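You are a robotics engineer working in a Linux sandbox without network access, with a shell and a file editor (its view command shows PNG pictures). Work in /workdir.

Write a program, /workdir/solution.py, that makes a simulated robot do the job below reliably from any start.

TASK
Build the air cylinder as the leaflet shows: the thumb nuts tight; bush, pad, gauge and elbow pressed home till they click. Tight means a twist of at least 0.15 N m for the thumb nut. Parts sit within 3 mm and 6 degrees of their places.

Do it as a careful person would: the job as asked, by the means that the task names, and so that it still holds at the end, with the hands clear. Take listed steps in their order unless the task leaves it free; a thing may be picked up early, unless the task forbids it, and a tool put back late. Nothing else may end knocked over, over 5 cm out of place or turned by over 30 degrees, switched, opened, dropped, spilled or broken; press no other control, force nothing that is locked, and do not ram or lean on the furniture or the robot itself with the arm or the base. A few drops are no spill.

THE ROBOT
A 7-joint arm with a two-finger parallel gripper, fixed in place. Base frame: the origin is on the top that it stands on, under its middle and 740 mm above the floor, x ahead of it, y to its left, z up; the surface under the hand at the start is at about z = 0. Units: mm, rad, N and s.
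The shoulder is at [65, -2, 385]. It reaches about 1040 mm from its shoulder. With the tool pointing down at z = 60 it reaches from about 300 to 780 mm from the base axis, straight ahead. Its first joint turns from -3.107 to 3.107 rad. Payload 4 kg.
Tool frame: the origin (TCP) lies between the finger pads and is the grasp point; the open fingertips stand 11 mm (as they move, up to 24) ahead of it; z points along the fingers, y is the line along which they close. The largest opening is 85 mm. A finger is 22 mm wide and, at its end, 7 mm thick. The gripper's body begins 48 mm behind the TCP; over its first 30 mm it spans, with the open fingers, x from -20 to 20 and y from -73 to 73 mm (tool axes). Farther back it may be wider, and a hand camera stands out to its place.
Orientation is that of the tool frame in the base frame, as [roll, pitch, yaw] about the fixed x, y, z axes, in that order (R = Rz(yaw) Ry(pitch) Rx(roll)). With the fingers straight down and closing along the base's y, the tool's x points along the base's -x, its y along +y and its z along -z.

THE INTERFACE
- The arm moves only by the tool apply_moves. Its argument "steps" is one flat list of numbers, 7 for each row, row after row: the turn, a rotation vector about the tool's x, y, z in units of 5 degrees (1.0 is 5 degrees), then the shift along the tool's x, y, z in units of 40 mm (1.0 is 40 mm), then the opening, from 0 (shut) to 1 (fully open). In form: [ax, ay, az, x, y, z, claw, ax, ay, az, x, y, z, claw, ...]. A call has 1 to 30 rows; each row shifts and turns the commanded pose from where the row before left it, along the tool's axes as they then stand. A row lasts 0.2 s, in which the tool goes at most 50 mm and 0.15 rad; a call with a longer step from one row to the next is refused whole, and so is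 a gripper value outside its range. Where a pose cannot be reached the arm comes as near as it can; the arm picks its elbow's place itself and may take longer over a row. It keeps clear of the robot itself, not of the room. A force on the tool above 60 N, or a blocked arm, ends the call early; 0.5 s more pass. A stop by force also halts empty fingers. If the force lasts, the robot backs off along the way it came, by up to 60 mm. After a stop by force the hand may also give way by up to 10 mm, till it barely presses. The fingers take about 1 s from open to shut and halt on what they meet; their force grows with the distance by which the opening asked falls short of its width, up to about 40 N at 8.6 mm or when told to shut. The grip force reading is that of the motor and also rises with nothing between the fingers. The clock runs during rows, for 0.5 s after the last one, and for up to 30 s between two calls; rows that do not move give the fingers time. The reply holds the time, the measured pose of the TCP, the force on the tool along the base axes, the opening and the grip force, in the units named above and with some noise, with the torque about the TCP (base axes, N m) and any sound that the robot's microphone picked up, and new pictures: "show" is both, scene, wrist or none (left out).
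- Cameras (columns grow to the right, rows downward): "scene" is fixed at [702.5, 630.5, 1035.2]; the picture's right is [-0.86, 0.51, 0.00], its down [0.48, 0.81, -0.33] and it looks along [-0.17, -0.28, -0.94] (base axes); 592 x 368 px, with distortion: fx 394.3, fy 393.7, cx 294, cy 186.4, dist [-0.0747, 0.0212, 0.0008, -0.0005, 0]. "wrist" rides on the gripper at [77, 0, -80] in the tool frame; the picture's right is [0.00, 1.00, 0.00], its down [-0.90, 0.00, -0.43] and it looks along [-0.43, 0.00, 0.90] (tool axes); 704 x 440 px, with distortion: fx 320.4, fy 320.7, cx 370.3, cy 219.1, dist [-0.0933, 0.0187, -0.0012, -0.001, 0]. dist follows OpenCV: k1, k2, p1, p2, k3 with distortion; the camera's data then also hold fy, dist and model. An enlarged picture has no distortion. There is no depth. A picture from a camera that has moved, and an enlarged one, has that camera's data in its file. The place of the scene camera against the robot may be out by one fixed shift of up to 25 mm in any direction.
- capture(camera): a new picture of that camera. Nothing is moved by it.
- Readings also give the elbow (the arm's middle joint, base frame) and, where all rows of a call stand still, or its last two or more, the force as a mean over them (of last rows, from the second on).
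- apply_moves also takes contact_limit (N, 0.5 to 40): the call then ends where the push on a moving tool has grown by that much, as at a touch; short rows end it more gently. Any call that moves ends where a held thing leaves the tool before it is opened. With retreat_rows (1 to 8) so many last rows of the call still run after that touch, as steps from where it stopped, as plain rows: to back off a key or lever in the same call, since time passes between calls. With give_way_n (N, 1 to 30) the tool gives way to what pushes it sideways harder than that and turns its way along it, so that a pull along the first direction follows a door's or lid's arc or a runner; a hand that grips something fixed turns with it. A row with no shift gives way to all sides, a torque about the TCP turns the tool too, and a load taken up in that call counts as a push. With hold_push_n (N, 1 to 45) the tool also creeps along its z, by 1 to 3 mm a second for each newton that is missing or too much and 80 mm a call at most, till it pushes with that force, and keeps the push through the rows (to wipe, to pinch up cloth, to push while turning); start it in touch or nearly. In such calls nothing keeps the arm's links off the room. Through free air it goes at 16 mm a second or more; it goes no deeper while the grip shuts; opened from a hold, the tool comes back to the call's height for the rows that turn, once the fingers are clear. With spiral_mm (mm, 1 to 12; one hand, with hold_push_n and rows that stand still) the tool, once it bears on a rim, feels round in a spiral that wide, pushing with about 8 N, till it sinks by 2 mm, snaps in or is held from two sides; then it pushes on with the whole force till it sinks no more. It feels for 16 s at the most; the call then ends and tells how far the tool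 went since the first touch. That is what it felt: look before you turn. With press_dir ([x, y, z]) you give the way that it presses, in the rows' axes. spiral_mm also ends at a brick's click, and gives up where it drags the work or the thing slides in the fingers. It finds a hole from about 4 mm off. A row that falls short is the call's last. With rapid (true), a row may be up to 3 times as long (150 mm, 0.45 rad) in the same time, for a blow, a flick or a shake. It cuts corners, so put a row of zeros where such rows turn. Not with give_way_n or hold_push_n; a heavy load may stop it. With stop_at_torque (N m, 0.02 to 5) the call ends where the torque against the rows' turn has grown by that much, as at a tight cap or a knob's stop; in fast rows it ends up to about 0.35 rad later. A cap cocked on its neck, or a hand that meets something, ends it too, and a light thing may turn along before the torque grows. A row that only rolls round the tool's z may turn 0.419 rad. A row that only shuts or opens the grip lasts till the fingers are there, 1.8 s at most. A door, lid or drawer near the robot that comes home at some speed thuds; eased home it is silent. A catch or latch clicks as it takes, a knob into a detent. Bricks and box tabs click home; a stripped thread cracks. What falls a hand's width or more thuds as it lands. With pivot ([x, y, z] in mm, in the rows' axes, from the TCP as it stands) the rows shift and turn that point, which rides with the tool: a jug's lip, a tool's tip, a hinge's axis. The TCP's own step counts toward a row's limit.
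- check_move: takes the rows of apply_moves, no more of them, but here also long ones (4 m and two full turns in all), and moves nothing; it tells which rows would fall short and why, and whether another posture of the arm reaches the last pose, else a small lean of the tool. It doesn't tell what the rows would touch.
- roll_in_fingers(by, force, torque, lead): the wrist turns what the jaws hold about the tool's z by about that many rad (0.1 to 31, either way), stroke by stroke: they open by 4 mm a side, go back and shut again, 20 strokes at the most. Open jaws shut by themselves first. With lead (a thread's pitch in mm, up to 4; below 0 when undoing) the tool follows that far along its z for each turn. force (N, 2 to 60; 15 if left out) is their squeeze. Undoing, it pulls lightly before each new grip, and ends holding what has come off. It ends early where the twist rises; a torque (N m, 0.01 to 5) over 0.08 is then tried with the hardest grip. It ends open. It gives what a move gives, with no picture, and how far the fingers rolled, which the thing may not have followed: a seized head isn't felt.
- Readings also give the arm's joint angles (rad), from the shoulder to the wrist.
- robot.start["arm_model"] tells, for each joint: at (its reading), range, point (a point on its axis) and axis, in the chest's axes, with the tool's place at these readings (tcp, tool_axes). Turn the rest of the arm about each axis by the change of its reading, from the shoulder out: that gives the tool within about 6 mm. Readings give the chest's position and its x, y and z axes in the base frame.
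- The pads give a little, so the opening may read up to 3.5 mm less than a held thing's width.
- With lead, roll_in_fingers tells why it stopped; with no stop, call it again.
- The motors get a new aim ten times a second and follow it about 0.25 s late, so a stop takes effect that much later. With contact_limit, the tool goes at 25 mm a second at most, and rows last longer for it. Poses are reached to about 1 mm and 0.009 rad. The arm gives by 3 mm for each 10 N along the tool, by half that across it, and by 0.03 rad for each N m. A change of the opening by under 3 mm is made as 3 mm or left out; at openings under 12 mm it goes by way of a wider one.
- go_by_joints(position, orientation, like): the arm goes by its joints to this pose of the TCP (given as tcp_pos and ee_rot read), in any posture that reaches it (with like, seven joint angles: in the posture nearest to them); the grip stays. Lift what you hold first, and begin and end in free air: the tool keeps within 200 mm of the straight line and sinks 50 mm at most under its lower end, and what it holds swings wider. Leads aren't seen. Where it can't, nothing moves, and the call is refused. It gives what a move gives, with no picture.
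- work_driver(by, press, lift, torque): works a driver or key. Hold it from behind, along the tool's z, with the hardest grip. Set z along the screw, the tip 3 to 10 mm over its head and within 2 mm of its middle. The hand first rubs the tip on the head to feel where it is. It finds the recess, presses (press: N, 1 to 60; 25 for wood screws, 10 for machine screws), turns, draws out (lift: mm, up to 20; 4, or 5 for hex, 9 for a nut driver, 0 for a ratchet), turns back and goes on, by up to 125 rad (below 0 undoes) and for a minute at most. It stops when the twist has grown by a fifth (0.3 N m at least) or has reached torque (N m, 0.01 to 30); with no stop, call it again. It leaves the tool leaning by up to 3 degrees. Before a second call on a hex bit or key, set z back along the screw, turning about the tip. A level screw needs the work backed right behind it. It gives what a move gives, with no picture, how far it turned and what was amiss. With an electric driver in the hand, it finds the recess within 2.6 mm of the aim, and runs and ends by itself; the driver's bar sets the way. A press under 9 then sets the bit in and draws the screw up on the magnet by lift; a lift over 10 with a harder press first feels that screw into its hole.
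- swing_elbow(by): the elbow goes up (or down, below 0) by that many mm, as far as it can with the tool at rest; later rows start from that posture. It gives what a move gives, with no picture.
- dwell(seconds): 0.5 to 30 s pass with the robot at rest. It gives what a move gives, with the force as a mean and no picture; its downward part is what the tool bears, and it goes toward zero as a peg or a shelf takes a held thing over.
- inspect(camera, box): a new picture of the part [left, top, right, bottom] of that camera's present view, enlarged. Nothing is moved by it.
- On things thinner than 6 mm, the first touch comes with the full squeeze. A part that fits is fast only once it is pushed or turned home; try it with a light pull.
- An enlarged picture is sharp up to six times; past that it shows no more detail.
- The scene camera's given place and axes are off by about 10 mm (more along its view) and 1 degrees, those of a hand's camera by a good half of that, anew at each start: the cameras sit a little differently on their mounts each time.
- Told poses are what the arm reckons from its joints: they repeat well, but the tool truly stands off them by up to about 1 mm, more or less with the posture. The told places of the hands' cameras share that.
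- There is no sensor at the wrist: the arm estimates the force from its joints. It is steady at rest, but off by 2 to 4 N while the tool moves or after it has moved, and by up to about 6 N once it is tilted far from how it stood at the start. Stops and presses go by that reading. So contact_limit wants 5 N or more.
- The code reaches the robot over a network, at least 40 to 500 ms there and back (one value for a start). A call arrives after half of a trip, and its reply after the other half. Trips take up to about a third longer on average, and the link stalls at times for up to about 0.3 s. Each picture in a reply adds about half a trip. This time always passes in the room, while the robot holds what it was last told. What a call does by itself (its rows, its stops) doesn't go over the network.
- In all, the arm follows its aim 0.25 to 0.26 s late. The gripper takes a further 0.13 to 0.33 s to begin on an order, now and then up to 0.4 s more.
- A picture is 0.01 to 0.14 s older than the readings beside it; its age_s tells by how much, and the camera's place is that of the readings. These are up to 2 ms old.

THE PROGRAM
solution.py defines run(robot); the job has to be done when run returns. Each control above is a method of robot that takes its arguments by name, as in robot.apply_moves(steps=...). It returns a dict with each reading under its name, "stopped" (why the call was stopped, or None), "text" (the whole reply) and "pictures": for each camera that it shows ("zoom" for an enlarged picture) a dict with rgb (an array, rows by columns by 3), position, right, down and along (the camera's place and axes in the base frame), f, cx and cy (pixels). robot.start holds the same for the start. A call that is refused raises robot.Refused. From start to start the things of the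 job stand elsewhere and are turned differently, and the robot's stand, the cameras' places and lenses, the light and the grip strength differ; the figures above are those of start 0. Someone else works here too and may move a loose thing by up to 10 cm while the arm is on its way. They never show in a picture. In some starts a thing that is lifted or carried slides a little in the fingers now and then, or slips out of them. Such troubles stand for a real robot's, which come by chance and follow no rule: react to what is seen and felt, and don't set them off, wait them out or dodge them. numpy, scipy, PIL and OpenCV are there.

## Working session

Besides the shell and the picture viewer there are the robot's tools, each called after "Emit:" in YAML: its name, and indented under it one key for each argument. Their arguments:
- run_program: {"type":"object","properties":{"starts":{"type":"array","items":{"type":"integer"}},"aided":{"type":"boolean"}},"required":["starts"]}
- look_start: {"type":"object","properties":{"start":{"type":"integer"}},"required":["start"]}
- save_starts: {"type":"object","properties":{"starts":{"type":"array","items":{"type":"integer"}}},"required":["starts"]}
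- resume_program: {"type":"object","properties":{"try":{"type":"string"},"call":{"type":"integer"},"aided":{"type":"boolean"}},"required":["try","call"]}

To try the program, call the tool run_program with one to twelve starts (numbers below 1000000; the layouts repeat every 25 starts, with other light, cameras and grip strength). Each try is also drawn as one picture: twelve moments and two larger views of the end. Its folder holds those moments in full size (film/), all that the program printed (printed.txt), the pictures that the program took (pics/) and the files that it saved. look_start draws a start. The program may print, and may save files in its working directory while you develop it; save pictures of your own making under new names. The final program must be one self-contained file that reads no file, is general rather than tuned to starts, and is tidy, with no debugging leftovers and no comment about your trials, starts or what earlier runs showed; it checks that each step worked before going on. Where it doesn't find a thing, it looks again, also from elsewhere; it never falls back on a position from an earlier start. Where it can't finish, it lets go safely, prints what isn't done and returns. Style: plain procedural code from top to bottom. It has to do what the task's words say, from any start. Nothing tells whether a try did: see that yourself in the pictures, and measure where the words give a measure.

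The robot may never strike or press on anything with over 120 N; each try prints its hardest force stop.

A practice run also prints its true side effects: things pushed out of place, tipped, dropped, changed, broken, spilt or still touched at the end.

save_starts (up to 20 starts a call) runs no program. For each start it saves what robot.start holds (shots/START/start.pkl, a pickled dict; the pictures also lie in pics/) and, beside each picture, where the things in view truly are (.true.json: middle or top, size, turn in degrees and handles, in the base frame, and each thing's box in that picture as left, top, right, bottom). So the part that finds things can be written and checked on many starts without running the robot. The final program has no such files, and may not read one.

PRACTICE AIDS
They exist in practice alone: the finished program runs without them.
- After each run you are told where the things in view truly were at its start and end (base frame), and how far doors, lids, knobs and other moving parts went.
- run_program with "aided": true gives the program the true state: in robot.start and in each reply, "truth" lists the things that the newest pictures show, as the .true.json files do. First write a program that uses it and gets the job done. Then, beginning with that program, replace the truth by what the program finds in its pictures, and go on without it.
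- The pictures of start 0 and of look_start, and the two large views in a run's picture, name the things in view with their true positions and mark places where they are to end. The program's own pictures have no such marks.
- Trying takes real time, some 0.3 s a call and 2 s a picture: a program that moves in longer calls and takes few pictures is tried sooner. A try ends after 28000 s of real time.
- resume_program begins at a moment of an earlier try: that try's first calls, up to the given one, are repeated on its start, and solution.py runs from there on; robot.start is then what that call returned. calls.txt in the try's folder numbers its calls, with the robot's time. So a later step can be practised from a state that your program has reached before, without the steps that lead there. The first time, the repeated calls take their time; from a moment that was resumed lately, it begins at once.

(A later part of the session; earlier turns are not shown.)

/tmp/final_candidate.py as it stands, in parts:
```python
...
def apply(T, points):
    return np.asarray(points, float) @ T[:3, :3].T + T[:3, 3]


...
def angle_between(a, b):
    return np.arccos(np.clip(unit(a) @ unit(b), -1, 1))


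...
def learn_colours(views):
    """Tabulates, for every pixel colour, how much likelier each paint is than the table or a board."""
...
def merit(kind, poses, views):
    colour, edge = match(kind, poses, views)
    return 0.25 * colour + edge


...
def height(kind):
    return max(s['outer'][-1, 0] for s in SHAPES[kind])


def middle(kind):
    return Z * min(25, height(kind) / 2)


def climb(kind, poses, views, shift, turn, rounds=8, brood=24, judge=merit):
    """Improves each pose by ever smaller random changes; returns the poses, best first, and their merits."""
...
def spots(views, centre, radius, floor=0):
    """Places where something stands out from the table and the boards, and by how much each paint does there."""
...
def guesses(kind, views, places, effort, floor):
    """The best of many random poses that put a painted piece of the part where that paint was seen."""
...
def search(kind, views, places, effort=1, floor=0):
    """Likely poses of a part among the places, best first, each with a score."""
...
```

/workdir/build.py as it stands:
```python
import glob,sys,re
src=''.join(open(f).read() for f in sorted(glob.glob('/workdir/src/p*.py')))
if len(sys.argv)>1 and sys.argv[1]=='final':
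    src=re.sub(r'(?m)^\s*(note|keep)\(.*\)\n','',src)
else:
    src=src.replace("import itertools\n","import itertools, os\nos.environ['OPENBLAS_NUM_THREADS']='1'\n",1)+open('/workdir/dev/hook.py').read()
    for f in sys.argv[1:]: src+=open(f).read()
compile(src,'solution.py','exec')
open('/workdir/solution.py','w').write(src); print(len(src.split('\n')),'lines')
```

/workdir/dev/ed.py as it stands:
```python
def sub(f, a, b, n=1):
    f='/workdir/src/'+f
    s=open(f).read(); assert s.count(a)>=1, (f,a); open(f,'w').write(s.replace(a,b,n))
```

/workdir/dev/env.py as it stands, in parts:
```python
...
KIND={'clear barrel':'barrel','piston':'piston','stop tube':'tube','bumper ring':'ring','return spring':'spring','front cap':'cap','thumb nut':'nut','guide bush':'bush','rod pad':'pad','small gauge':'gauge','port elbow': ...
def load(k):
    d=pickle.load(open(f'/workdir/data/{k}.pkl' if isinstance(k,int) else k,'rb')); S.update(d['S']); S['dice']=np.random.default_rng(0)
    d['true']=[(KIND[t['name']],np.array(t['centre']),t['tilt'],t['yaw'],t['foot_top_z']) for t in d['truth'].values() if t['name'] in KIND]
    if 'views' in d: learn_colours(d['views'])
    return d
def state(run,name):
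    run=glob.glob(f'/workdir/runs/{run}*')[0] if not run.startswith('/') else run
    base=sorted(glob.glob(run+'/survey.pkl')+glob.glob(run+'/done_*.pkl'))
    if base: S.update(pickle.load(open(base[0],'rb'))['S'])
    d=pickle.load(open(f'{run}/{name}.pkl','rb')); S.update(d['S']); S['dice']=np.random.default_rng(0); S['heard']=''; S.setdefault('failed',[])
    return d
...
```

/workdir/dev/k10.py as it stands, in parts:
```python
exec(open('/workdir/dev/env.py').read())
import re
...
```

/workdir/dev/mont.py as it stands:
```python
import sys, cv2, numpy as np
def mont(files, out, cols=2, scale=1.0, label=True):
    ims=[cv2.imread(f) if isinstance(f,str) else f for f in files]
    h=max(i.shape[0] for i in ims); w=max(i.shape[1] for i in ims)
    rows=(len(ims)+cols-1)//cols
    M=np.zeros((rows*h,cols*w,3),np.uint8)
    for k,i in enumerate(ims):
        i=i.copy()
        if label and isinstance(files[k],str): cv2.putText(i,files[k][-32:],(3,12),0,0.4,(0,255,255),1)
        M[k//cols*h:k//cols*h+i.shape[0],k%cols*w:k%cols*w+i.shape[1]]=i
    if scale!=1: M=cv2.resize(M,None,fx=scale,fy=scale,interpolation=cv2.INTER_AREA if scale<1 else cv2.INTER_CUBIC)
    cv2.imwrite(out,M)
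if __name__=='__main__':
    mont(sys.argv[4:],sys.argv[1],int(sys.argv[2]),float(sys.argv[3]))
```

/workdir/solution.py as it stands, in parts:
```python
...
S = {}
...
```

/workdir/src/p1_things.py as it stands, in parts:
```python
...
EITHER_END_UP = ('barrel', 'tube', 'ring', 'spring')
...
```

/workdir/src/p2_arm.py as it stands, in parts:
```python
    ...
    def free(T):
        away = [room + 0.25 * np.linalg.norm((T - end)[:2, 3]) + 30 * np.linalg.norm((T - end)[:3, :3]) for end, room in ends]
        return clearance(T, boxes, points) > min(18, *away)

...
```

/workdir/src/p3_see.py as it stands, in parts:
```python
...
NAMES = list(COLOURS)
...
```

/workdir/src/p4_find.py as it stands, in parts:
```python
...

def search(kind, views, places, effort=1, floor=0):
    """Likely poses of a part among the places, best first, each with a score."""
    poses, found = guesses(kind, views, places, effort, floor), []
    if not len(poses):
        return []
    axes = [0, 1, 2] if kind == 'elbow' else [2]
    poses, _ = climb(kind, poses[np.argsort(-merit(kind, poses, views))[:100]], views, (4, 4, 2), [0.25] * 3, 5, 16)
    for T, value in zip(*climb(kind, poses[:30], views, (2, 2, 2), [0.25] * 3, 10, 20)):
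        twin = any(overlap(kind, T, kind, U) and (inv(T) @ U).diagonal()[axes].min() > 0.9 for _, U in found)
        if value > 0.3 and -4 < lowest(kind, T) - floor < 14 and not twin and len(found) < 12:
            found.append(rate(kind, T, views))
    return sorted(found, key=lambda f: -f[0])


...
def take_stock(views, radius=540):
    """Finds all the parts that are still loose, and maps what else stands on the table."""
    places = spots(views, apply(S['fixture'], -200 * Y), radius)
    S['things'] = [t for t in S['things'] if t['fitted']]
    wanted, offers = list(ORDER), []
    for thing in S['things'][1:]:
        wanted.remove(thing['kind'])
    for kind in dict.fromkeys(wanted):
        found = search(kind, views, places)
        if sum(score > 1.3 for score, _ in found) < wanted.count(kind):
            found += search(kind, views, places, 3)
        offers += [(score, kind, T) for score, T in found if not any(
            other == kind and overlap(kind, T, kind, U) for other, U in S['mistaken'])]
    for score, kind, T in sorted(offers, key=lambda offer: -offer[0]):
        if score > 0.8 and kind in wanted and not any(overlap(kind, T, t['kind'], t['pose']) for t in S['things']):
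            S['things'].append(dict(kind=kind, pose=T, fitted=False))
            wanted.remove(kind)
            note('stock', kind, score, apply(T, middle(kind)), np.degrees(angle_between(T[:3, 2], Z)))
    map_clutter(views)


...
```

```bash
cd /workdir; python3 dev/s6.py 044_start349:survey 044_start374:survey; grep -n "locate spring\|  at \|stock spring" runs/044_start349/log.txt | sed -n 1,40p
```

```text
044_start349:survey 3.9s
    0.95 [454.7 504.   31.8] 114.0 low 9.5 col/edge [1.16 0.28] gleam [0.38] agree 0.34 3
    0.93 [333.9 507.   20.3] 114.0 low -1.9 col/edge [1.04 0.25] gleam [0.42] agree 0.37 5
    0.75 [610.3 576.4  23.4] 93.0 low 6.6 col/edge [1.21 0.16] gleam [0.28] agree 0.39 2
    0.74 [-188.5  288.3   15.9] 90.0 low -0.0 col/edge [1.14 0.23] gleam [0.55] agree 0.40 1
044_start374:survey 3.4s
    1.45 [380.8 182.   16.8] 90.0 low 0.9 col/edge [0.99 0.3 ] gleam [0.9] agree 0.50 6
    1.06 [-184.4  289.6   20.3] 91.0 low 3.9 col/edge [1.16 0.25] gleam [0.52] agree 0.52 2
    0.93 [442.6 508.2  24.5] 115.0 low 2.1 col/edge [1.05 0.3 ] gleam [0.37] agree 0.47 4
    0.93 [-176.7  294.2   18.6] 84.0 low 1.1 col/edge [0.9  0.21] gleam [0.5] agree 0.36 2
26:[53 126s] stock spring 0.96 [462.6 508.4  22.6] 114.15
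41:[59 170s]   at 1.16 [381.2 400.8   0. ] tilt 0.17 low -0.00 moved [0.5 0.1 0.8]
51:[87 212s]   at 1.53 [150.5 460.7   0. ] tilt 0.10 low -0.00 moved [ 0.1  1.  -0.8]
61:[115 258s]   at 1.85 [255.8 298.2   9. ] tilt 0.26 low 9.00 moved [-0.4 -0.1  0. ]
70:[140 304s]   at 2.04 [284.  426.9   0. ] tilt 0.08 low -0.00 moved [0.2 0.3 0.2]
78:[168 354s] locate spring 50.80 [0.77, 0.72, 0.69, 0.67]
79:[172 360s] locate spring 170 [0.74, 0.71, 0.7, 0.68]
80:[176 368s] locate spring 100 [0.71, 0.62, 0.59, 0.52]
95:[214 448s] stock spring 0.92 [-175.5  293.1   38. ] 119.66
117:[231 500s] locate spring 50.80 [0.84, 0.78, 0.77, 0.74]
135:[241 537s] locate spring 170 [0.71, 0.67, 0.66, 0.65]
162:[293 664s] stock spring 1.15 [380.6 181.4  17.8] 89.06
163:[297 682s] locate spring 50.80 [1.36, 1.34, 1.3]
164:[297 682s]   at 1.40 [382.7 201.7  16.4] tilt 90.99 low 0.52 moved [ 1.  -0.5 -1.1]
173:[328 744s]   at 1.86 [797.9 246.7   0. ] tilt 0.46 low -0.00 moved [ 0.5 -0.2 -0.3]
183:[353 796s]   at 1.92 [459.7 183.1   0. ] tilt 0.03 low -0.00 moved [-1.3 -0.8 -0.6]
203:[397 936s]   at 1.97 [698.9 323.1   9. ] tilt 0.34 low 9.00 moved [ 0.  -0.2  0.2]
224:[444 1073s]   at 1.97 [694.7 427.6   0. ] tilt 0.40 low -0.00 moved [ 0.2 -0.3 -0. ]
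246:[492 1214s]   at 1.90 [700.3  76.5   0. ] tilt 0.15 low -0.00 moved [ 0.1 -0.1  0.2]
365:[906 1910s]   at 1.65 [295.4 246.3   9. ] tilt 0.23 low 9.50 moved [ 0.3 -1.3 -0.4]
376:[940 1974s]   at 1.75 [446.4  75.6   0. ] tilt 0.09 low -0.00 moved [-0.1 -0.  -0.3]
387:[973 2027s]   at 1.85 [492.9 341.2   0. ] tilt 0.19 low -0.00 moved [0.4 0.4 0.8]
398:[1010 2093s]   at 1.70 [521.6 443.8  36.2] tilt 159.67 low -0.09 moved [-0.3 -0.3  0.4]
404:[1031 2138s]   at 1.67 [586.9  22.2  10.5] tilt 94.26 low 0.13 moved [-1.5 -2.   0.8]
413:[1061 2189s]   at 1.67 [496.1 275.9  21.3] tilt 0.13 low 21.27 moved [ 0.7 -1.1  0.4]
```

```bash
cd /workdir; ls runs | grep -E "start(24|49|74|224|249|274|299|324|349|374)$"; cat > dev/s7.py <<'EOF'
exec(open('/workdir/dev/env.py').read())
def keep(*a,**k): pass
def note(*a,**k): pass
_D=dict(calls=0)
for run in sys.argv[1:]:
    d=state(run,'survey'); views=d['views']
    for v in views: v.pop('coarse',None)
    if len(S['odds'])!=len(NAMES): learn_colours(views)
    pl=spots(views, apply(S['fixture'], -200 * Y), 540)
    true=np.array([381,182,16.])
    odds=pl[:,3+NAMES.index('wire')]; free=odds>.1; rank=None; n=0
    while free.any():
        peak=pl[np.flatnonzero(free)[odds[free].argmax()],:3]
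        if rank is None and np.linalg.norm(peak[:2]-true[:2])<25: rank=n
        free&=~(np.linalg.norm(pl[:,:2]-peak[:2],axis=1)<25); n+=1
    res=[]
    for seed in range(5):
        S['dice']=np.random.default_rng(seed)
        f=search('spring',views,pl)+search('spring',views,pl,3)
        res.append(round(max([s for s,T in f if np.linalg.norm(apply(T,middle('spring'))-true)<10],default=0),2))
    g=guesses('spring',views,pl,3,0); m=merit('spring',g,views); o=np.argsort(-m)
    near=np.linalg.norm(g[:,:3,:3]@middle('spring')+g[:,:3,3]-true,axis=1)<10
    print(run,'peaks',n,'rank',rank,res,'first true guess',np.flatnonzero(near[o])[:3],m[o][near[o]][:3].round(2),m[o][[0,30,100]].round(2))
EOF
python3 dev/s7.py 044_start349 044_start374 $(ls runs | grep -E "04[0-3]_start(299|324)$")
```

```text
035_start24
043_start324
044_start349
044_start374
044_start349 peaks 169 rank 5 [0, 0, np.float64(1.25), 0, 0] first true guess [ 32 253 491] [0.43 0.35 0.31] [0.56 0.43 0.39]
044_start374 peaks 168 rank 7 [np.float64(1.46), np.float64(1.48), np.float64(1.42), np.float64(1.46), np.float64(1.43)] first true guess [55 97 98] [0.42 0.38 0.38] [0.53 0.44 0.38]
043_start324 peaks 164 rank 9 [np.float64(1.24), 0, np.float64(1.25), np.float64(1.26), 0] first true guess [ 25 512 641] [0.42 0.3  0.27] [0.51 0.42 0.38]
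```

```bash
cd /workdir; cat dev/env.py; sed -n 1,20p src/p0_geo.py; cp -r src /tmp/src_before; ls runs/045_start346 | head -30
```

```text
import sys,pickle,glob,json,time,os
sys.path.insert(0,'/workdir/dev')
for _f in sorted(glob.glob('/workdir/src/p*.py')): exec(compile(open(_f).read(),_f,'exec'))
from mont import mont
np.set_printoptions(suppress=True,precision=2,linewidth=170)
def note(*a): pass
S['dice']=np.random.default_rng(0); S['failed']=[]
def draw(v,items,k=1,step=1.5,img=None):
    im=cv2.resize(v['rgb'][...,::-1].copy(),None,fx=k,fy=k,interpolation=cv2.INTER_CUBIC) if img is None else img
    for shape,T,*col in items:
        C=inv(camera(v))@T
        P,_=outline(shape,inv(C)[:3,3],step)
        for u in (project(v,apply(C,P))+.5)*k-.5:
            if abs(u).max()<4000: cv2.circle(im,(int(u[0]*16),int(u[1]*16)),9,col[0] if col else (255,0,255),-1,cv2.LINE_AA,4)
    return im
def crop(v,items,P,size,out=300,step=1.5):
    Pc=apply(inv(camera(v)),P); k=out/(size*v['f']/Pc[2]); u=project(v,Pc)
    A=np.array([[k,0,out/2-k*u[0]],[0,k,out/2-k*u[1]]])
    w=dict(v,rgb=cv2.warpAffine(v['rgb'],A,(out,out),flags=cv2.INTER_CUBIC if k>1 else cv2.INTER_AREA),f=v['f']*k,centre=v['centre']*k+A[:,2])
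    return draw(w,items,1,step)
KIND={'clear barrel':'barrel','piston':'piston','stop tube':'tube','bumper ring':'ring','return spring':'spring','front cap':'cap','thumb nut':'nut','guide bush':'bush','rod pad':'pad','small gauge':'gauge','port elbow':'elbow'}
def load(k):
    d=pickle.load(open(f'/workdir/data/{k}.pkl' if isinstance(k,int) else k,'rb')); S.update(d['S']); S['dice']=np.random.default_rng(0)
    d['true']=[(KIND[t['name']],np.array(t['centre']),t['tilt'],t['yaw'],t['foot_top_z']) for t in d['truth'].values() if t['name'] in KIND]
    if 'views' in d: learn_colours(d['views'])
    return d
def state(run,name):
    run=glob.glob(f'/workdir/runs/{run}*')[0] if not run.startswith('/') else run
    base=sorted(glob.glob(run+'/survey.pkl')+glob.glob(run+'/done_*.pkl'))
    if base: S.update(pickle.load(open(base[0],'rb'))['S'])
    d=pickle.load(open(f'{run}/{name}.pkl','rb')); S.update(d['S']); S['dice']=np.random.default_rng(0); S['heard']=''; S.setdefault('failed',[])
    return d
def ik_to(goal):
    j=S['joints'].copy()
    for g in between(S['tool'],goal,60):
        for _ in range(3):
            T,points,axes=links(j); J=np.c_[np.cross(axes,T[:3,3]-points),axes].T
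            j=j+J.T@np.linalg.solve(J@J.T+1e-6*np.eye(6),np.r_[(g-T)[:3,3],turn_of(g@inv(T))])
    S['joints'],S['tool']=j,goal
"""Builds the air cylinder: finds the fixture and the parts with the hand camera, then fits them in the leaflet's order.

Lengths are in mm. A pose is a 4 x 4 matrix. A shape is a list of solids, each turned or drawn along its own z.
"""
import itertools

import cv2
import numpy as np
from scipy.optimize import least_squares
from scipy.spatial import cKDTree

X, Y, Z = np.eye(3)
PI = np.pi
S = {}


# ---------------------------------------------------------------- poses

def unit(v):
    return v / (np.linalg.norm(v, axis=-1, keepdims=True) + 1e-12)
calls.txt
check_barrel81.pkl
check_bush1006.pkl
check_cap305.pkl
check_elbow1153.pkl
check_elbow1165.pkl
check_gauge1074.pkl
check_nut352.pkl
check_nut398.pkl
check_nut444.pkl
check_nut602.pkl
check_pad1041.pkl
check_piston151.pkl
check_ring235.pkl
check_spring277.pkl
check_tube190.pkl
done_barrel81.pkl
done_bush1006.pkl
done_cap305.pkl
done_elbow1165.pkl
done_gauge1074.pkl
done_nut352.pkl
done_nut398.pkl
done_nut444.pkl
done_nut602.pkl
done_pad1041.pkl
done_piston151.pkl
done_ring235.pkl
done_spring277.pkl
done_tube190.pkl
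```

```bash
cd /workdir; cat > /tmp/e1.py <<'EOF'
exec(open('/workdir/dev/ed.py').read())
sub('p4_find.py','''def search(kind, views, places, effort=1, floor=0):''','''def ranked(kind, poses, views):
    """The poses, best first; each is set back a little for every better one at the same place."""
    merits, centres = merit(kind, poses, views), poses[:, :3, :3] @ middle(kind) + poses[:, :3, 3]
    crowd = ((np.linalg.norm(centres - centres[:, None], axis=2) < 20) & (merits > merits[:, None])).sum(1)
    return poses[np.argsort(0.02 * crowd - merits)]


def search(kind, views, places, effort=1, floor=0):''')
sub('p4_find.py','''    poses, _ = climb(kind, poses[np.argsort(-merit(kind, poses, views))[:100]], views, (4, 4, 2), [0.25] * 3, 5, 16)
    for T, value in zip(*climb(kind, poses[:30], views, (2, 2, 2), [0.25] * 3, 10, 20)):
''','''    poses, _ = climb(kind, ranked(kind, poses, views)[:100], views, (4, 4, 2), [0.25] * 3, 5, 16)
    poses, _ = climb(kind, ranked(kind, poses, views)[:30], views, (2, 2, 2), [0.25] * 3, 10, 20)
    poses = ranked(kind, poses, views)
    for T, value in zip(poses, merit(kind, poses, views)):
''')
EOF
python3 /tmp/e1.py; python3 dev/s7.py 044_start349 044_start374 043_start324
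cat > dev/s8.py <<'EOF'
import sys,glob
SRC=sys.argv.pop(1)
exec(open('/workdir/dev/env.py').read().replace("'/workdir/src/p*.py'","SRC+'/p*.py'"))
def keep(*a,**k): pass
def note(*a,**k): pass
def map_clutter(v): pass
_D=dict(calls=0)
bad=0; t0=time.time(); nt=0
for run in sys.argv[1:]:
    n=int(run.split('start')[1])
    truth=[(KIND[t['name']],np.array(t['centre']),t['tilt']) for t in pickle.load(open(f'/workdir/data/{n%25}.pkl','rb'))['truth'].values() if t['name'] in KIND]
    S.clear(); d=state(run,'survey'); views=d['views']; S['mistaken']=[]
    for v in views: v.pop('coarse',None)
    learn_colours(views); take_stock(views); out=[]
    for k,c,tilt in truth:
        m=[t for t in S['things'] if t['kind']==k and np.linalg.norm(apply(t['pose'],Z*height(k)/2)-c)<15]
        if not m: out.append(k)
        elif k not in EITHER_END_UP and abs(np.degrees(angle_between(m[0]['pose'][:3,2],Z))-tilt)>25: out.append('('+k+')'); nt+=1
    bad+=sum(o[0]!='(' for o in out)
    if out: print(run,n%25,out,flush=True)
print('missed',bad,'tilt',nt,'time',time.time()-t0)
EOF
R=$(ls runs | grep -E "^04[345]_start"); export OMP_NUM_THREADS=1 OPENBLAS_NUM_THREADS=1; (timeout 560 python3 dev/s8.py /tmp/src_before $R > /tmp/a.txt 2>&1 &) ; timeout 560 python3 dev/s8.py /workdir/src $R > /tmp/b.txt 2>&1; sleep 3; cat /tmp/a.txt; echo; cat /tmp/b.txt
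```

```text
044_start349 peaks 169 rank 5 [np.float64(1.24), np.float64(1.31), np.float64(1.26), np.float64(1.24), np.float64(1.3)] first true guess [186 367 496] [0.36 0.33 0.31] [0.51 0.43 0.39]
044_start374 peaks 168 rank 7 [np.float64(1.46), np.float64(1.46), np.float64(1.48), np.float64(1.47), np.float64(1.42)] first true guess [ 32 148 319] [0.43 0.36 0.32] [0.51 0.43 0.37]
043_start324 peaks 164 rank 9 [np.float64(1.24), np.float64(1.28), np.float64(1.25), np.float64(1.25), np.float64(1.26)] first true guess [  4  63 217] [0.49 0.39 0.35] [0.54 0.43 0.38]
043_start331 6 ['(nut)']
043_start333 8 ['nut']
Traceback (most recent call last):
  File "/workdir/dev/s8.py", line 11, in <module>
    truth=[(KIND[t['name']],np.array(t['centre']),t['tilt']) for t in pickle.load(open(f'/workdir/data/{n%25}.pkl','rb'))['truth'].values() if t['name'] in KIND]
                                                                                  ~~~~^^^^^^^^^^^^^^^^^^^^^^^^^^^^^^^^^^
FileNotFoundError: [Errno 2] No such file or directory: '/workdir/data/17.pkl'

043_start331 6 ['(nut)']
043_start333 8 ['nut']
Traceback (most recent call last):
  File "/workdir/dev/s8.py", line 11, in <module>
    truth=[(KIND[t['name']],np.array(t['centre']),t['tilt']) for t in pickle.load(open(f'/workdir/data/{n%25}.pkl','rb'))['truth'].values() if t['name'] in KIND]
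                                                                                  ~~~~^^^^^^^^^^^^^^^^^^^^^^^^^^^^^^^^^^
FileNotFoundError: [Errno 2] No such file or directory: '/workdir/data/17.pkl'
```

```bash
cd /workdir; ls data; sed -i "s|    n=int(run.split('start')\[1\])|    n=int(run.split('start')[1])\n    if not os.path.exists(f'/workdir/data/{n%25}.pkl'): continue|" dev/s8.py
R=$(ls runs | grep -E "^04[45]_start"); export OMP_NUM_THREADS=1 OPENBLAS_NUM_THREADS=1; (timeout 570 python3 dev/s8.py /tmp/src_before $R > /tmp/a.txt 2>&1 &) ; timeout 570 python3 dev/s8.py /workdir/src $R > /tmp/b.txt 2>&1; sleep 5; cat /tmp/a.txt; echo; cat /tmp/b.txt
```

```text
0.pkl
1.pkl
10.pkl
11.pkl
12.pkl
13.pkl
14.pkl
15.pkl
16.pkl
18.pkl
19.pkl
2.pkl
20.pkl
21.pkl
22.pkl
23.pkl
24.pkl
3.pkl
4.pkl
5.pkl
6.pkl
7.pkl
8.pkl
9.pkl
gt.pkl
r0.pkl
r1.pkl
044_start343 18 ['spring', 'gauge']
044_start374 24 ['spring']
045_start355 5 ['(nut)']
045_start356 6 ['(nut)']
missed 3 tilt 2 time 489.85060715675354

044_start343 18 ['spring', 'gauge']
045_start355 5 ['(nut)']
045_start356 6 ['(nut)']
missed 2 tilt 2 time 514.6315221786499
```

```bash
cd /workdir; python3 build.py
```

```text
2180 lines
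```

Emit:
run_program:
  starts: [359,360,361,362,363,364,365,366,367,368,369,399]

```text
start 359: the program ran to its end; ended at 1825 s after 860 calls; force stops 0; side effects: none; picture: runs/046_start359/film.png
truly, at the start (base frame, mm): clear barrel middle [606.0, -7.0, 35.0], turned 53.0 degrees; piston middle [474.0, 74.0, 66.0], turned -21.0 degrees; stop tube middle [300.0, 20.0, 19.0], turned -98.0 degrees; bumper ring middle [510.0, -287.0, 5.0], turned 177.0 degrees; return spring middle [439.0, -194.0, 22.0], turned -1.0 degrees; front cap middle [912.0, -233.0, 18.0], turned -12.0 degrees; thumb nut middle [716.0, -511.0, 11.0], turned -30.0 degrees; thumb nut middle [465.0, -245.0, 11.0], turned -159.0 degrees; thumb nut middle [607.0, -93.0, 11.0], turned -16.0 degrees; thumb nut middle [649.0, -220.0, 19.0], turned 117.0 degrees; guide bush middle [330.0, 66.0, 22.0], turned -21.0 degrees; rod pad middle [673.0, -288.0, 19.0], turned -138.0 degrees; small gauge middle [688.0, -172.0, 17.0], turned -163.0 degrees; port elbow middle [573.0, -444.0, 19.0], turned -143.0 degrees
truly, at the end (base frame, mm): clear barrel middle [564.0, -172.0, 65.0], turned 112.0 degrees; piston middle [564.0, -173.0, 102.0], turned -52.0 degrees; front cap middle [563.0, -172.0, 111.0], turned 45.0 degrees; thumb nut middle [564.0, -128.0, 126.0], turned 125.0 degrees; thumb nut middle [564.0, -216.0, 126.0], turned 141.0 degrees; thumb nut middle [520.0, -172.0, 126.0], turned -152.0 degrees; thumb nut middle [607.0, -172.0, 126.0], turned 73.0 degrees; guide bush middle [564.0, -173.0, 125.0], turned -81.0 degrees; rod pad middle [564.0, -173.0, 168.0], turned -124.0 degrees; small gauge middle [510.0, -118.0, 37.0], turned 32.0 degrees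; port elbow middle [613.0, -229.0, 39.0], turned -45.0 degrees; nut board middle [745.0, -303.0, 11.0], turned -45.0 degrees; air cylinder leaflet middle [787.0, 45.0, 133.0], turned -46.0 degrees; piston board middle [332.0, -55.0, 14.0], turned -33.0 degrees
The air cylinder is built.

start 360: the program ran to its end; ended at 1854 s after 904 calls; force stops 0; side effects: none; picture: runs/046_start360/film.png
truly, at the start (base frame, mm): clear barrel middle [39.0, 400.0, 40.0], turned -125.0 degrees; piston middle [285.0, 400.0, 66.0], turned 137.0 degrees; stop tube middle [213.0, 58.0, 10.0], turned -109.0 degrees; bumper ring middle [160.0, 224.0, 14.0], turned 155.0 degrees; return spring middle [297.0, 171.0, 22.0], turned -135.0 degrees; front cap middle [453.0, 133.0, 17.0], turned 93.0 degrees; thumb nut middle [357.0, 400.0, 11.0], turned 66.0 degrees; thumb nut middle [547.0, 477.0, 11.0], turned 53.0 degrees; thumb nut middle [357.0, 353.0, 11.0], turned 21.0 degrees; thumb nut middle [342.0, 193.0, 11.0], turned 87.0 degrees; guide bush middle [157.0, 384.0, 22.0], turned 128.0 degrees; rod pad middle [607.0, 217.0, 19.0], turned -91.0 degrees; small gauge middle [429.0, 402.0, 17.0], turned -150.0 degrees; port elbow middle [302.0, 242.0, 17.0], turned 82.0 degrees; nut board middle [606.0, 282.0, 11.0], turned -6.0 degrees; air cylinder leaflet middle [296.0, 577.0, 133.0], turned 5.0 degrees
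truly, at the end (base frame, mm): clear barrel middle [371.0, 277.0, 65.0], turned 100.0 degrees; piston middle [371.0, 277.0, 102.0], turned 168.0 degrees; front cap middle [371.0, 277.0, 111.0], turned 90.0 degrees; thumb nut middle [401.0, 308.0, 126.0], turned 33.0 degrees; thumb nut middle [401.0, 246.0, 126.0], turned 50.0 degrees; thumb nut middle [339.0, 246.0, 126.0], turned -75.0 degrees; thumb nut middle [339.0, 308.0, 126.0], turned -46.0 degrees; guide bush middle [371.0, 277.0, 125.0], turned -22.0 degrees; rod pad middle [371.0, 277.0, 168.0], turned -61.0 degrees; small gauge middle [294.0, 277.0, 37.0], turned -30.0 degrees; port elbow middle [446.0, 271.0, 39.0], turned -3.0 degrees; nut board middle [606.0, 282.0, 11.0], turned -6.0 degrees; air cylinder leaflet middle [296.0, 577.0, 133.0], turned 5.0 degrees; piston board middle [141.0, 293.0, 14.0], turned -1.0 degrees
The air cylinder is built.

start 361: the program ran to its end; ended at 2457 s after 990 calls; force stops 0; side effects: none; picture: runs/046_start361/film.png
truly, at the start (base frame, mm): clear barrel middle [137.0, 543.0, 35.0], turned 41.0 degrees; piston middle [227.0, 147.0, 75.0], turned -45.0 degrees; stop tube middle [295.0, 441.0, 10.0], turned 65.0 degrees; bumper ring middle [197.0, 377.0, 10.0], turned -165.0 degrees; return spring middle [501.0, 316.0, 30.0], turned -11.0 degrees; front cap middle [563.0, 12.0, 17.0], turned -106.0 degrees; thumb nut middle [382.0, 120.0, 11.0], turned 180.0 degrees; thumb nut middle [673.0, 233.0, 20.0], turned -54.0 degrees; thumb nut middle [665.0, 277.0, 20.0], turned 165.0 degrees; thumb nut middle [451.0, 440.0, 11.0], turned 92.0 degrees; guide bush middle [495.0, 177.0, 13.0], turned -174.0 degrees; rod pad middle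 [506.0, 104.0, 10.0], turned 67.0 degrees; small gauge middle [394.0, 164.0, 17.0], turned -57.0 degrees; port elbow middle [774.0, 268.0, 9.0], turned 178.0 degrees; solenoid coil middle [-9.0, 379.0, 22.0], turned 0.0 degrees; solenoid coil middle [-9.0, 317.0, 22.0], turned 0.0 degrees
truly, at the end (base frame, mm): clear barrel middle [420.0, 277.0, 65.0], turned -125.0 degrees; piston middle [421.0, 277.0, 102.0], turned -127.0 degrees; return spring middle [421.0, 277.0, 72.0], turned -17.0 degrees; front cap middle [421.0, 277.0, 111.0], turned -90.0 degrees; thumb nut middle [389.0, 246.0, 126.0], turned 48.0 degrees; thumb nut middle [389.0, 308.0, 126.0], turned -83.0 degrees; thumb nut middle [451.0, 246.0, 126.0], turned 91.0 degrees; thumb nut middle [451.0, 308.0, 126.0], turned 140.0 degrees; guide bush middle [421.0, 277.0, 125.0], turned -174.0 degrees; rod pad middle [421.0, 277.0, 168.0], turned 81.0 degrees; small gauge middle [344.0, 277.0, 37.0], turned 147.0 degrees; port elbow middle [496.0, 271.0, 39.0], turned 0.0 degrees; nut board middle [633.0, 299.0, 11.0], turned 2.0 degrees; air cylinder leaflet middle [411.0, 582.0, 133.0], turned 0.0 degrees; piston board middle [199.0, 249.0, 14.0], turned 5.0 degrees
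The air cylinder is built.

start 362: the program ran to its end; ended at 1937 s after 927 calls; force stops 0; side effects: none; picture: runs/046_start362/film.png
truly, at the start (base frame, mm): clear barrel middle [285.0, 251.0, 44.0], turned 75.0 degrees; piston middle [469.0, 187.0, 66.0], turned -151.0 degrees; stop tube middle [176.0, 381.0, 19.0], turned -76.0 degrees; bumper ring middle [543.0, 434.0, 5.0], turned -35.0 degrees; return spring middle [239.0, 380.0, 31.0], turned 78.0 degrees; front cap middle [733.0, 73.0, 17.0], turned -75.0 degrees; thumb nut middle [564.0, 327.0, 19.0], turned 132.0 degrees; thumb nut middle [582.0, 120.0, 11.0], turned -174.0 degrees; thumb nut middle [642.0, 280.0, 11.0], turned 10.0 degrees; thumb nut middle [606.0, 401.0, 11.0], turned 152.0 degrees; guide bush middle [473.0, 385.0, 13.0], turned 172.0 degrees; rod pad middle [601.0, 231.0, 18.0], turned 131.0 degrees; small gauge middle [873.0, 284.0, 17.0], turned -57.0 degrees; port elbow middle [781.0, 295.0, 18.0], turned -154.0 degrees; piston board middle [263.0, 285.0, 14.0], turned 13.0 degrees; solenoid coil middle [91.0, 379.0, 22.0], turned 0.0 degrees
truly, at the end (base frame, mm): clear barrel middle [520.0, 277.0, 65.0], turned 29.0 degrees; piston middle [521.0, 278.0, 102.0], turned -151.0 degrees; front cap middle [521.0, 278.0, 111.0], turned -90.0 degrees; thumb nut middle [489.0, 308.0, 126.0], turned 61.0 degrees; thumb nut middle [551.0, 246.0, 126.0], turned 136.0 degrees; thumb nut middle [489.0, 246.0, 126.0], turned 10.0 degrees; thumb nut middle [551.0, 308.0, 126.0], turned 98.0 degrees; guide bush middle [521.0, 278.0, 125.0], turned 157.0 degrees; rod pad middle [521.0, 278.0, 168.0], turned -155.0 degrees; small gauge middle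 [444.0, 277.0, 37.0], turned -117.0 degrees; port elbow middle [596.0, 271.0, 39.0], turned 0.0 degrees; nut board middle [742.0, 287.0, 11.0], turned 0.0 degrees; air cylinder leaflet middle [512.0, 572.0, 133.0], turned 1.0 degrees; piston board middle [263.0, 285.0, 14.0], turned 13.0 degrees
The air cylinder is built.

start 363: the program ran to its end; ended at 1990 s after 873 calls; force stops 0; side effects: none; picture: runs/046_start363/film.png
truly, at the start (base frame, mm): clear barrel middle [65.0, -256.0, 35.0], turned 12.0 degrees; piston middle [465.0, -154.0, 66.0], turned -105.0 degrees; stop tube middle [376.0, -407.0, 10.0], turned -166.0 degrees; bumper ring middle [424.0, -375.0, 5.0], turned -2.0 degrees; return spring middle [156.0, -470.0, 22.0], turned 35.0 degrees; front cap middle [339.0, -605.0, 26.0], turned -32.0 degrees; thumb nut middle [179.0, -555.0, 11.0], turned -67.0 degrees; thumb nut middle [269.0, -826.0, 11.0], turned -170.0 degrees; thumb nut middle [382.0, -473.0, 11.0], turned -82.0 degrees; thumb nut middle [126.0, -719.0, 11.0], turned -166.0 degrees; guide bush middle [167.0, -411.0, 13.0], turned -87.0 degrees; rod pad middle [147.0, -819.0, 10.0], turned 77.0 degrees; small gauge middle [401.0, -744.0, 26.0], turned 38.0 degrees; port elbow middle [242.0, -409.0, 17.0], turned -115.0 degrees; air cylinder leaflet middle [576.0, -449.0, 133.0], turned -92.0 degrees; solenoid coil middle [379.0, -41.0, 22.0], turned -90.0 degrees
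truly, at the end (base frame, mm): clear barrel middle [277.0, -470.0, 65.0], turned 13.0 degrees; piston middle [278.0, -471.0, 102.0], turned -152.0 degrees; front cap middle [278.0, -471.0, 111.0], turned 0.0 degrees; thumb nut middle [308.0, -501.0, 126.0], turned -100.0 degrees; thumb nut middle [308.0, -439.0, 126.0], turned 113.0 degrees; thumb nut middle [246.0, -439.0, 126.0], turned -172.0 degrees; thumb nut middle [246.0, -501.0, 126.0], turned 144.0 degrees; guide bush middle [278.0, -471.0, 125.0], turned -101.0 degrees; rod pad middle [278.0, -471.0, 168.0], turned 137.0 degrees; small gauge middle [277.0, -394.0, 37.0], turned 9.0 degrees; port elbow middle [272.0, -546.0, 39.0], turned -90.0 degrees; nut board middle [287.0, -692.0, 11.0], turned -90.0 degrees; air cylinder leaflet middle [576.0, -449.0, 133.0], turned -92.0 degrees; piston board middle [287.0, -248.0, 14.0], turned -90.0 degrees
The air cylinder is built.

start 364: the program ran to its end; ended at 2027 s after 1016 calls; force stops 0; side effects: none; picture: runs/046_start364/film.png
truly, at the start (base frame, mm): clear barrel middle [387.0, -59.0, 44.0], turned -127.0 degrees; piston middle [457.0, 173.0, 14.0], turned 19.0 degrees; stop tube middle [573.0, 21.0, 10.0], turned 76.0 degrees; bumper ring middle [518.0, -69.0, 10.0], turned -170.0 degrees; return spring middle [370.0, -233.0, 22.0], turned 138.0 degrees; front cap middle [747.0, -254.0, 26.0], turned 64.0 degrees; thumb nut middle [579.0, -322.0, 11.0], turned -16.0 degrees; thumb nut middle [691.0, -146.0, 11.0], turned 42.0 degrees; thumb nut middle [612.0, -28.0, 11.0], turned -80.0 degrees; thumb nut middle [621.0, -96.0, 11.0], turned 118.0 degrees; guide bush middle [490.0, -214.0, 13.0], turned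 3.0 degrees; rod pad middle [418.0, -320.0, 10.0], turned 156.0 degrees; small gauge middle [848.0, -314.0, 17.0], turned 146.0 degrees; port elbow middle [654.0, -67.0, 9.0], turned -88.0 degrees; piston board middle [347.0, -32.0, 14.0], turned -35.0 degrees; air cylinder leaflet middle [798.0, 44.0, 133.0], turned -45.0 degrees
truly, at the end (base frame, mm): clear barrel middle [564.0, -171.0, 65.0], turned -156.0 degrees; piston middle [564.0, -171.0, 102.0], turned -101.0 degrees; front cap middle [564.0, -171.0, 111.0], turned 45.0 degrees; thumb nut middle [607.0, -172.0, 126.0], turned -45.0 degrees; thumb nut middle [520.0, -172.0, 126.0], turned 11.0 degrees; thumb nut middle [564.0, -216.0, 126.0], turned -143.0 degrees; thumb nut middle [564.0, -128.0, 126.0], turned -151.0 degrees; guide bush middle [564.0, -171.0, 125.0], turned 61.0 degrees; rod pad middle [564.0, -171.0, 168.0], turned -173.0 degrees; small gauge middle [510.0, -118.0, 37.0], turned 114.0 degrees; port elbow middle [614.0, -229.0, 39.0], turned -44.0 degrees; nut board middle [714.0, -378.0, 11.0], turned -51.0 degrees; air cylinder leaflet middle [798.0, 44.0, 133.0], turned -45.0 degrees; piston board middle [347.0, -32.0, 14.0], turned -35.0 degrees
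Trying again: the piston slipped out of the fingers.
Trying again: the elbow slipped out of the fingers.
The air cylinder is built.

start 365: the program ran to its end; ended at 1780 s after 868 calls; force stops 0; side effects: none; picture: runs/046_start365/film.png
truly, at the start (base frame, mm): clear barrel middle [820.0, -40.0, 35.0], turned 69.0 degrees; piston middle [573.0, 42.0, 66.0], turned 19.0 degrees; stop tube middle [639.0, 0.0, 10.0], turned -2.0 degrees; bumper ring middle [462.0, 290.0, 5.0], turned -56.0 degrees; return spring middle [698.0, 104.0, 31.0], turned 156.0 degrees; front cap middle [446.0, 64.0, 17.0], turned -180.0 degrees; thumb nut middle [399.0, 272.0, 11.0], turned -179.0 degrees; thumb nut middle [604.0, 334.0, 11.0], turned 171.0 degrees; thumb nut middle [620.0, 264.0, 11.0], turned 86.0 degrees; thumb nut middle [424.0, 182.0, 11.0], turned 36.0 degrees; guide bush middle [690.0, 335.0, 13.0], turned 65.0 degrees; rod pad middle [388.0, 405.0, 10.0], turned -125.0 degrees; small gauge middle [526.0, 110.0, 17.0], turned -15.0 degrees; port elbow middle [215.0, -1.0, 17.0], turned 69.0 degrees; air cylinder leaflet middle [530.0, -133.0, 133.0], turned 180.0 degrees; nut board middle [305.0, 101.0, 11.0], turned 180.0 degrees
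truly, at the end (base frame, mm): clear barrel middle [530.0, 174.0, 65.0], turned -172.0 degrees; piston middle [531.0, 174.0, 102.0], turned 34.0 degrees; front cap middle [531.0, 174.0, 111.0], turned 180.0 degrees; thumb nut middle [499.0, 204.0, 126.0], turned 90.0 degrees; thumb nut middle [561.0, 142.0, 126.0], turned 113.0 degrees; thumb nut middle [499.0, 142.0, 126.0], turned 41.0 degrees; thumb nut middle [561.0, 204.0, 126.0], turned -143.0 degrees; guide bush middle [531.0, 174.0, 125.0], turned 35.0 degrees; rod pad middle [531.0, 174.0, 168.0], turned -154.0 degrees; port elbow middle [454.0, 178.0, 39.0], turned -178.0 degrees; nut board middle [305.0, 101.0, 11.0], turned 180.0 degrees; air cylinder leaflet middle [530.0, -133.0, 133.0], turned 180.0 degrees; piston board middle [785.0, 164.0, 14.0], turned 180.0 degrees
The air cylinder is built.

start 366: the program ran to its end; ended at 2092 s after 980 calls; force stops 0; side effects: none; picture: runs/046_start366/film.png
truly, at the start (base frame, mm): clear barrel middle [83.0, 281.0, 40.0], turned 92.0 degrees; piston middle [313.0, 51.0, 66.0], turned 42.0 degrees; stop tube middle [242.0, 448.0, 10.0], turned -129.0 degrees; bumper ring middle [324.0, 421.0, 5.0], turned -31.0 degrees; return spring middle [391.0, 136.0, 22.0], turned 130.0 degrees; front cap middle [400.0, 409.0, 17.0], turned 90.0 degrees; thumb nut middle [489.0, 443.0, 11.0], turned -125.0 degrees; thumb nut middle [592.0, 229.0, 20.0], turned -11.0 degrees; thumb nut middle [533.0, 178.0, 11.0], turned -47.0 degrees; thumb nut middle [656.0, 455.0, 11.0], turned -65.0 degrees; guide bush middle [479.0, 308.0, 21.0], turned 5.0 degrees; rod pad middle [769.0, 215.0, 10.0], turned 174.0 degrees; small gauge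 middle [762.0, 403.0, 17.0], turned -143.0 degrees; port elbow middle [599.0, 286.0, 18.0], turned -19.0 degrees; nut board middle [642.0, 287.0, 11.0], turned 0.0 degrees
truly, at the end (base frame, mm): clear barrel middle [421.0, 277.0, 65.0], turned 138.0 degrees; piston middle [421.0, 277.0, 102.0], turned 81.0 degrees; front cap middle [421.0, 277.0, 111.0], turned 90.0 degrees; thumb nut middle [451.0, 308.0, 126.0], turned -50.0 degrees; thumb nut middle [451.0, 246.0, 126.0], turned -69.0 degrees; thumb nut middle [389.0, 246.0, 126.0], turned -64.0 degrees; thumb nut middle [389.0, 308.0, 126.0], turned -86.0 degrees; guide bush middle [421.0, 277.0, 125.0], turned -24.0 degrees; rod pad middle [421.0, 277.0, 168.0], turned -144.0 degrees; small gauge middle [344.0, 277.0, 37.0], turned 158.0 degrees; port elbow middle [496.0, 271.0, 39.0], turned -1.0 degrees; nut board middle [642.0, 287.0, 11.0], turned 0.0 degrees; air cylinder leaflet middle [441.0, 597.0, 133.0], turned 0.0 degrees; piston board middle [198.0, 287.0, 14.0], turned 0.0 degrees
Trying again: the ring slipped out of the fingers.
Trying again: the nut slipped out of the fingers.
The air cylinder is built.

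start 367: the program ran to its end; ended at 2027 s after 1008 calls; force stops 0; side effects: none; picture: runs/046_start367/film.png
truly, at the start (base frame, mm): clear barrel middle [306.0, 210.0, 41.0], turned -50.0 degrees; piston middle [136.0, 476.0, 66.0], turned -47.0 degrees; stop tube middle [513.0, 152.0, 10.0], turned 68.0 degrees; bumper ring middle [474.0, 244.0, 13.0], turned -29.0 degrees; return spring middle [83.0, 379.0, 22.0], turned 163.0 degrees; front cap middle [524.0, 357.0, 18.0], turned -5.0 degrees; thumb nut middle [495.0, 434.0, 11.0], turned -11.0 degrees; thumb nut middle [425.0, 367.0, 11.0], turned 112.0 degrees; thumb nut middle [385.0, 225.0, 19.0], turned 62.0 degrees; thumb nut middle [689.0, 431.0, 11.0], turned -111.0 degrees; guide bush middle [277.0, 354.0, 22.0], turned -15.0 degrees; rod pad middle [441.0, 162.0, 10.0], turned 164.0 degrees; small gauge middle [683.0, 376.0, 26.0], turned -64.0 degrees; port elbow middle [748.0, 392.0, 9.0], turned 9.0 degrees; piston board middle [198.0, 287.0, 14.0], turned 0.0 degrees; air cylinder leaflet middle [416.0, 585.0, 133.0], turned 1.0 degrees
truly, at the end (base frame, mm): clear barrel middle [420.0, 277.0, 65.0], turned -49.0 degrees; piston middle [421.0, 278.0, 102.0], turned -93.0 degrees; front cap middle [421.0, 278.0, 111.0], turned 0.0 degrees; thumb nut middle [451.0, 246.0, 126.0], turned -43.0 degrees; thumb nut middle [451.0, 308.0, 126.0], turned 50.0 degrees; thumb nut middle [389.0, 246.0, 126.0], turned -107.0 degrees; thumb nut middle [389.0, 308.0, 126.0], turned 173.0 degrees; guide bush middle [421.0, 278.0, 125.0], turned -15.0 degrees; rod pad middle [421.0, 278.0, 168.0], turned 165.0 degrees; small gauge middle [344.0, 277.0, 37.0],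 turned -31.0 degrees; port elbow middle [496.0, 272.0, 39.0], turned -1.0 degrees; nut board middle [671.0, 258.0, 11.0], turned -11.0 degrees; air cylinder leaflet middle [416.0, 585.0, 133.0], turned 1.0 degrees; piston board middle [198.0, 287.0, 14.0], turned 0.0 degrees
Trying again: the nut was not brought into its seat.
The air cylinder is built.

start 368: the program ran to its end; ended at 2314 s after 1013 calls; force stops 0; side effects: none; picture: runs/046_start368/film.png
truly, at the start (base frame, mm): clear barrel middle [375.0, 391.0, 40.0], turned -82.0 degrees; piston middle [306.0, 81.0, 66.0], turned 172.0 degrees; stop tube middle [570.0, 409.0, 10.0], turned 0.0 degrees; bumper ring middle [499.0, 284.0, 10.0], turned 22.0 degrees; return spring middle [547.0, 46.0, 22.0], turned 113.0 degrees; front cap middle [665.0, 351.0, 17.0], turned -24.0 degrees; thumb nut middle [751.0, 48.0, 11.0], turned 123.0 degrees; thumb nut middle [538.0, 109.0, 11.0], turned -18.0 degrees; thumb nut middle [699.0, 68.0, 11.0], turned 79.0 degrees; thumb nut middle [566.0, 341.0, 11.0], turned 21.0 degrees; guide bush middle [479.0, 358.0, 13.0], turned 111.0 degrees; rod pad middle [774.0, 275.0, 19.0], turned -99.0 degrees; small gauge middle [833.0, 56.0, 17.0], turned -64.0 degrees; port elbow middle [866.0, 397.0, 9.0], turned 22.0 degrees
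truly, at the end (base frame, mm): clear barrel middle [570.0, 226.0, 65.0], turned 160.0 degrees; piston middle [570.0, 226.0, 102.0], turned -169.0 degrees; front cap middle [569.0, 226.0, 111.0], turned 0.0 degrees; thumb nut middle [539.0, 258.0, 126.0], turned 91.0 degrees; thumb nut middle [601.0, 258.0, 126.0], turned -68.0 degrees; thumb nut middle [601.0, 196.0, 126.0], turned 48.0 degrees; thumb nut middle [539.0, 196.0, 126.0], turned -34.0 degrees; guide bush middle [569.0, 226.0, 125.0], turned 96.0 degrees; rod pad middle [570.0, 226.0, 168.0], turned -99.0 degrees; small gauge middle [494.0, 227.0, 37.0], turned -94.0 degrees; port elbow middle [646.0, 221.0, 39.0], turned -1.0 degrees; nut board middle [828.0, 258.0, 11.0], turned -4.0 degrees; air cylinder leaflet middle [553.0, 536.0, 133.0], turned 0.0 degrees; piston board middle [318.0, 250.0, 14.0], turned -1.0 degrees
The air cylinder is built.

start 369: the program ran to its end; ended at 1966 s after 949 calls; force stops 0; side effects: none; picture: runs/046_start369/film.png
truly, at the start (base frame, mm): clear barrel middle [348.0, 91.0, 44.0], turned 85.0 degrees; piston middle [482.0, 306.0, 66.0], turned -65.0 degrees; stop tube middle [315.0, 478.0, 10.0], turned -147.0 degrees; bumper ring middle [583.0, 317.0, 5.0], turned 12.0 degrees; return spring middle [554.0, 61.0, 22.0], turned 95.0 degrees; front cap middle [697.0, 275.0, 26.0], turned -76.0 degrees; thumb nut middle [881.0, 66.0, 11.0], turned 79.0 degrees; thumb nut middle [564.0, 116.0, 11.0], turned -134.0 degrees; thumb nut middle [476.0, 101.0, 11.0], turned -173.0 degrees; thumb nut middle [821.0, 354.0, 20.0], turned -136.0 degrees; guide bush middle [656.0, 182.0, 21.0], turned -129.0 degrees; rod pad middle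 [596.0, 371.0, 10.0], turned 131.0 degrees; small gauge middle [713.0, 105.0, 17.0], turned -70.0 degrees; port elbow middle [508.0, 198.0, 17.0], turned 33.0 degrees; piston board middle [319.0, 190.0, 14.0], turned 11.0 degrees; air cylinder leaflet middle [570.0, 532.0, 133.0], turned 0.0 degrees
truly, at the end (base frame, mm): clear barrel middle [571.0, 227.0, 65.0], turned 70.0 degrees; piston middle [571.0, 227.0, 102.0], turned -65.0 degrees; front cap middle [571.0, 228.0, 111.0], turned -90.0 degrees; thumb nut middle [539.0, 258.0, 126.0], turned 22.0 degrees; thumb nut middle [539.0, 196.0, 126.0], turned 165.0 degrees; thumb nut middle [601.0, 258.0, 126.0], turned 169.0 degrees; thumb nut middle [601.0, 196.0, 126.0], turned 121.0 degrees; guide bush middle [571.0, 228.0, 125.0], turned -65.0 degrees; rod pad middle [571.0, 227.0, 168.0], turned -138.0 degrees; small gauge middle [494.0, 227.0, 37.0], turned 20.0 degrees; port elbow middle [646.0, 221.0, 39.0], turned 0.0 degrees; nut board middle [792.0, 237.0, 11.0], turned 0.0 degrees; air cylinder leaflet middle [570.0, 532.0, 133.0], turned 0.0 degrees; piston board middle [319.0, 190.0, 14.0], turned 11.0 degrees
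The air cylinder is built.

start 399: the program ran to its end; ended at 1944 s after 956 calls; force stops 0; side effects: none; picture: runs/046_start399/film.png
truly, at the start (base frame, mm): clear barrel middle [381.0, 401.0, 35.0], turned 137.0 degrees; piston middle [151.0, 461.0, 66.0], turned -115.0 degrees; stop tube middle [256.0, 299.0, 19.0], turned -62.0 degrees; bumper ring middle [284.0, 428.0, 5.0], turned -14.0 degrees; return spring middle [381.0, 182.0, 16.0], turned -3.0 degrees; front cap middle [798.0, 248.0, 17.0], turned 79.0 degrees; thumb nut middle [699.0, 324.0, 20.0], turned 8.0 degrees; thumb nut middle [701.0, 77.0, 11.0], turned -49.0 degrees; thumb nut middle [460.0, 184.0, 11.0], turned 24.0 degrees; thumb nut middle [695.0, 428.0, 11.0], turned -96.0 degrees; guide bush middle [296.0, 247.0, 22.0], turned 126.0 degrees; rod pad middle [447.0, 76.0, 10.0], turned -81.0 degrees; small gauge middle [493.0, 342.0, 17.0], turned 61.0 degrees; port elbow middle [526.0, 441.0, 18.0], turned -49.0 degrees; piston board middle [213.0, 241.0, 14.0], turned 12.0 degrees; air cylinder leaflet middle [419.0, 589.0, 133.0], turned 1.0 degrees
truly, at the end (base frame, mm): clear barrel middle [420.0, 277.0, 65.0], turned 106.0 degrees; piston middle [421.0, 277.0, 102.0], turned -145.0 degrees; front cap middle [421.0, 277.0, 111.0], turned 90.0 degrees; thumb nut middle [451.0, 308.0, 126.0], turned -37.0 degrees; thumb nut middle [389.0, 308.0, 126.0], turned -77.0 degrees; thumb nut middle [389.0, 246.0, 126.0], turned 67.0 degrees; thumb nut middle [451.0, 246.0, 126.0], turned -155.0 degrees; guide bush middle [421.0, 277.0, 125.0], turned -24.0 degrees; rod pad middle [421.0, 277.0, 168.0], turned -51.0 degrees; small gauge middle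 [344.0, 277.0, 37.0], turned 152.0 degrees; port elbow middle [496.0, 271.0, 39.0], turned -4.0 degrees; air cylinder leaflet middle [419.0, 589.0, 133.0], turned 1.0 degrees; nut board middle [642.0, 287.0, 11.0], turned 0.0 degrees; piston board middle [213.0, 241.0, 14.0], turned 12.0 degrees
The air cylinder is built.
```

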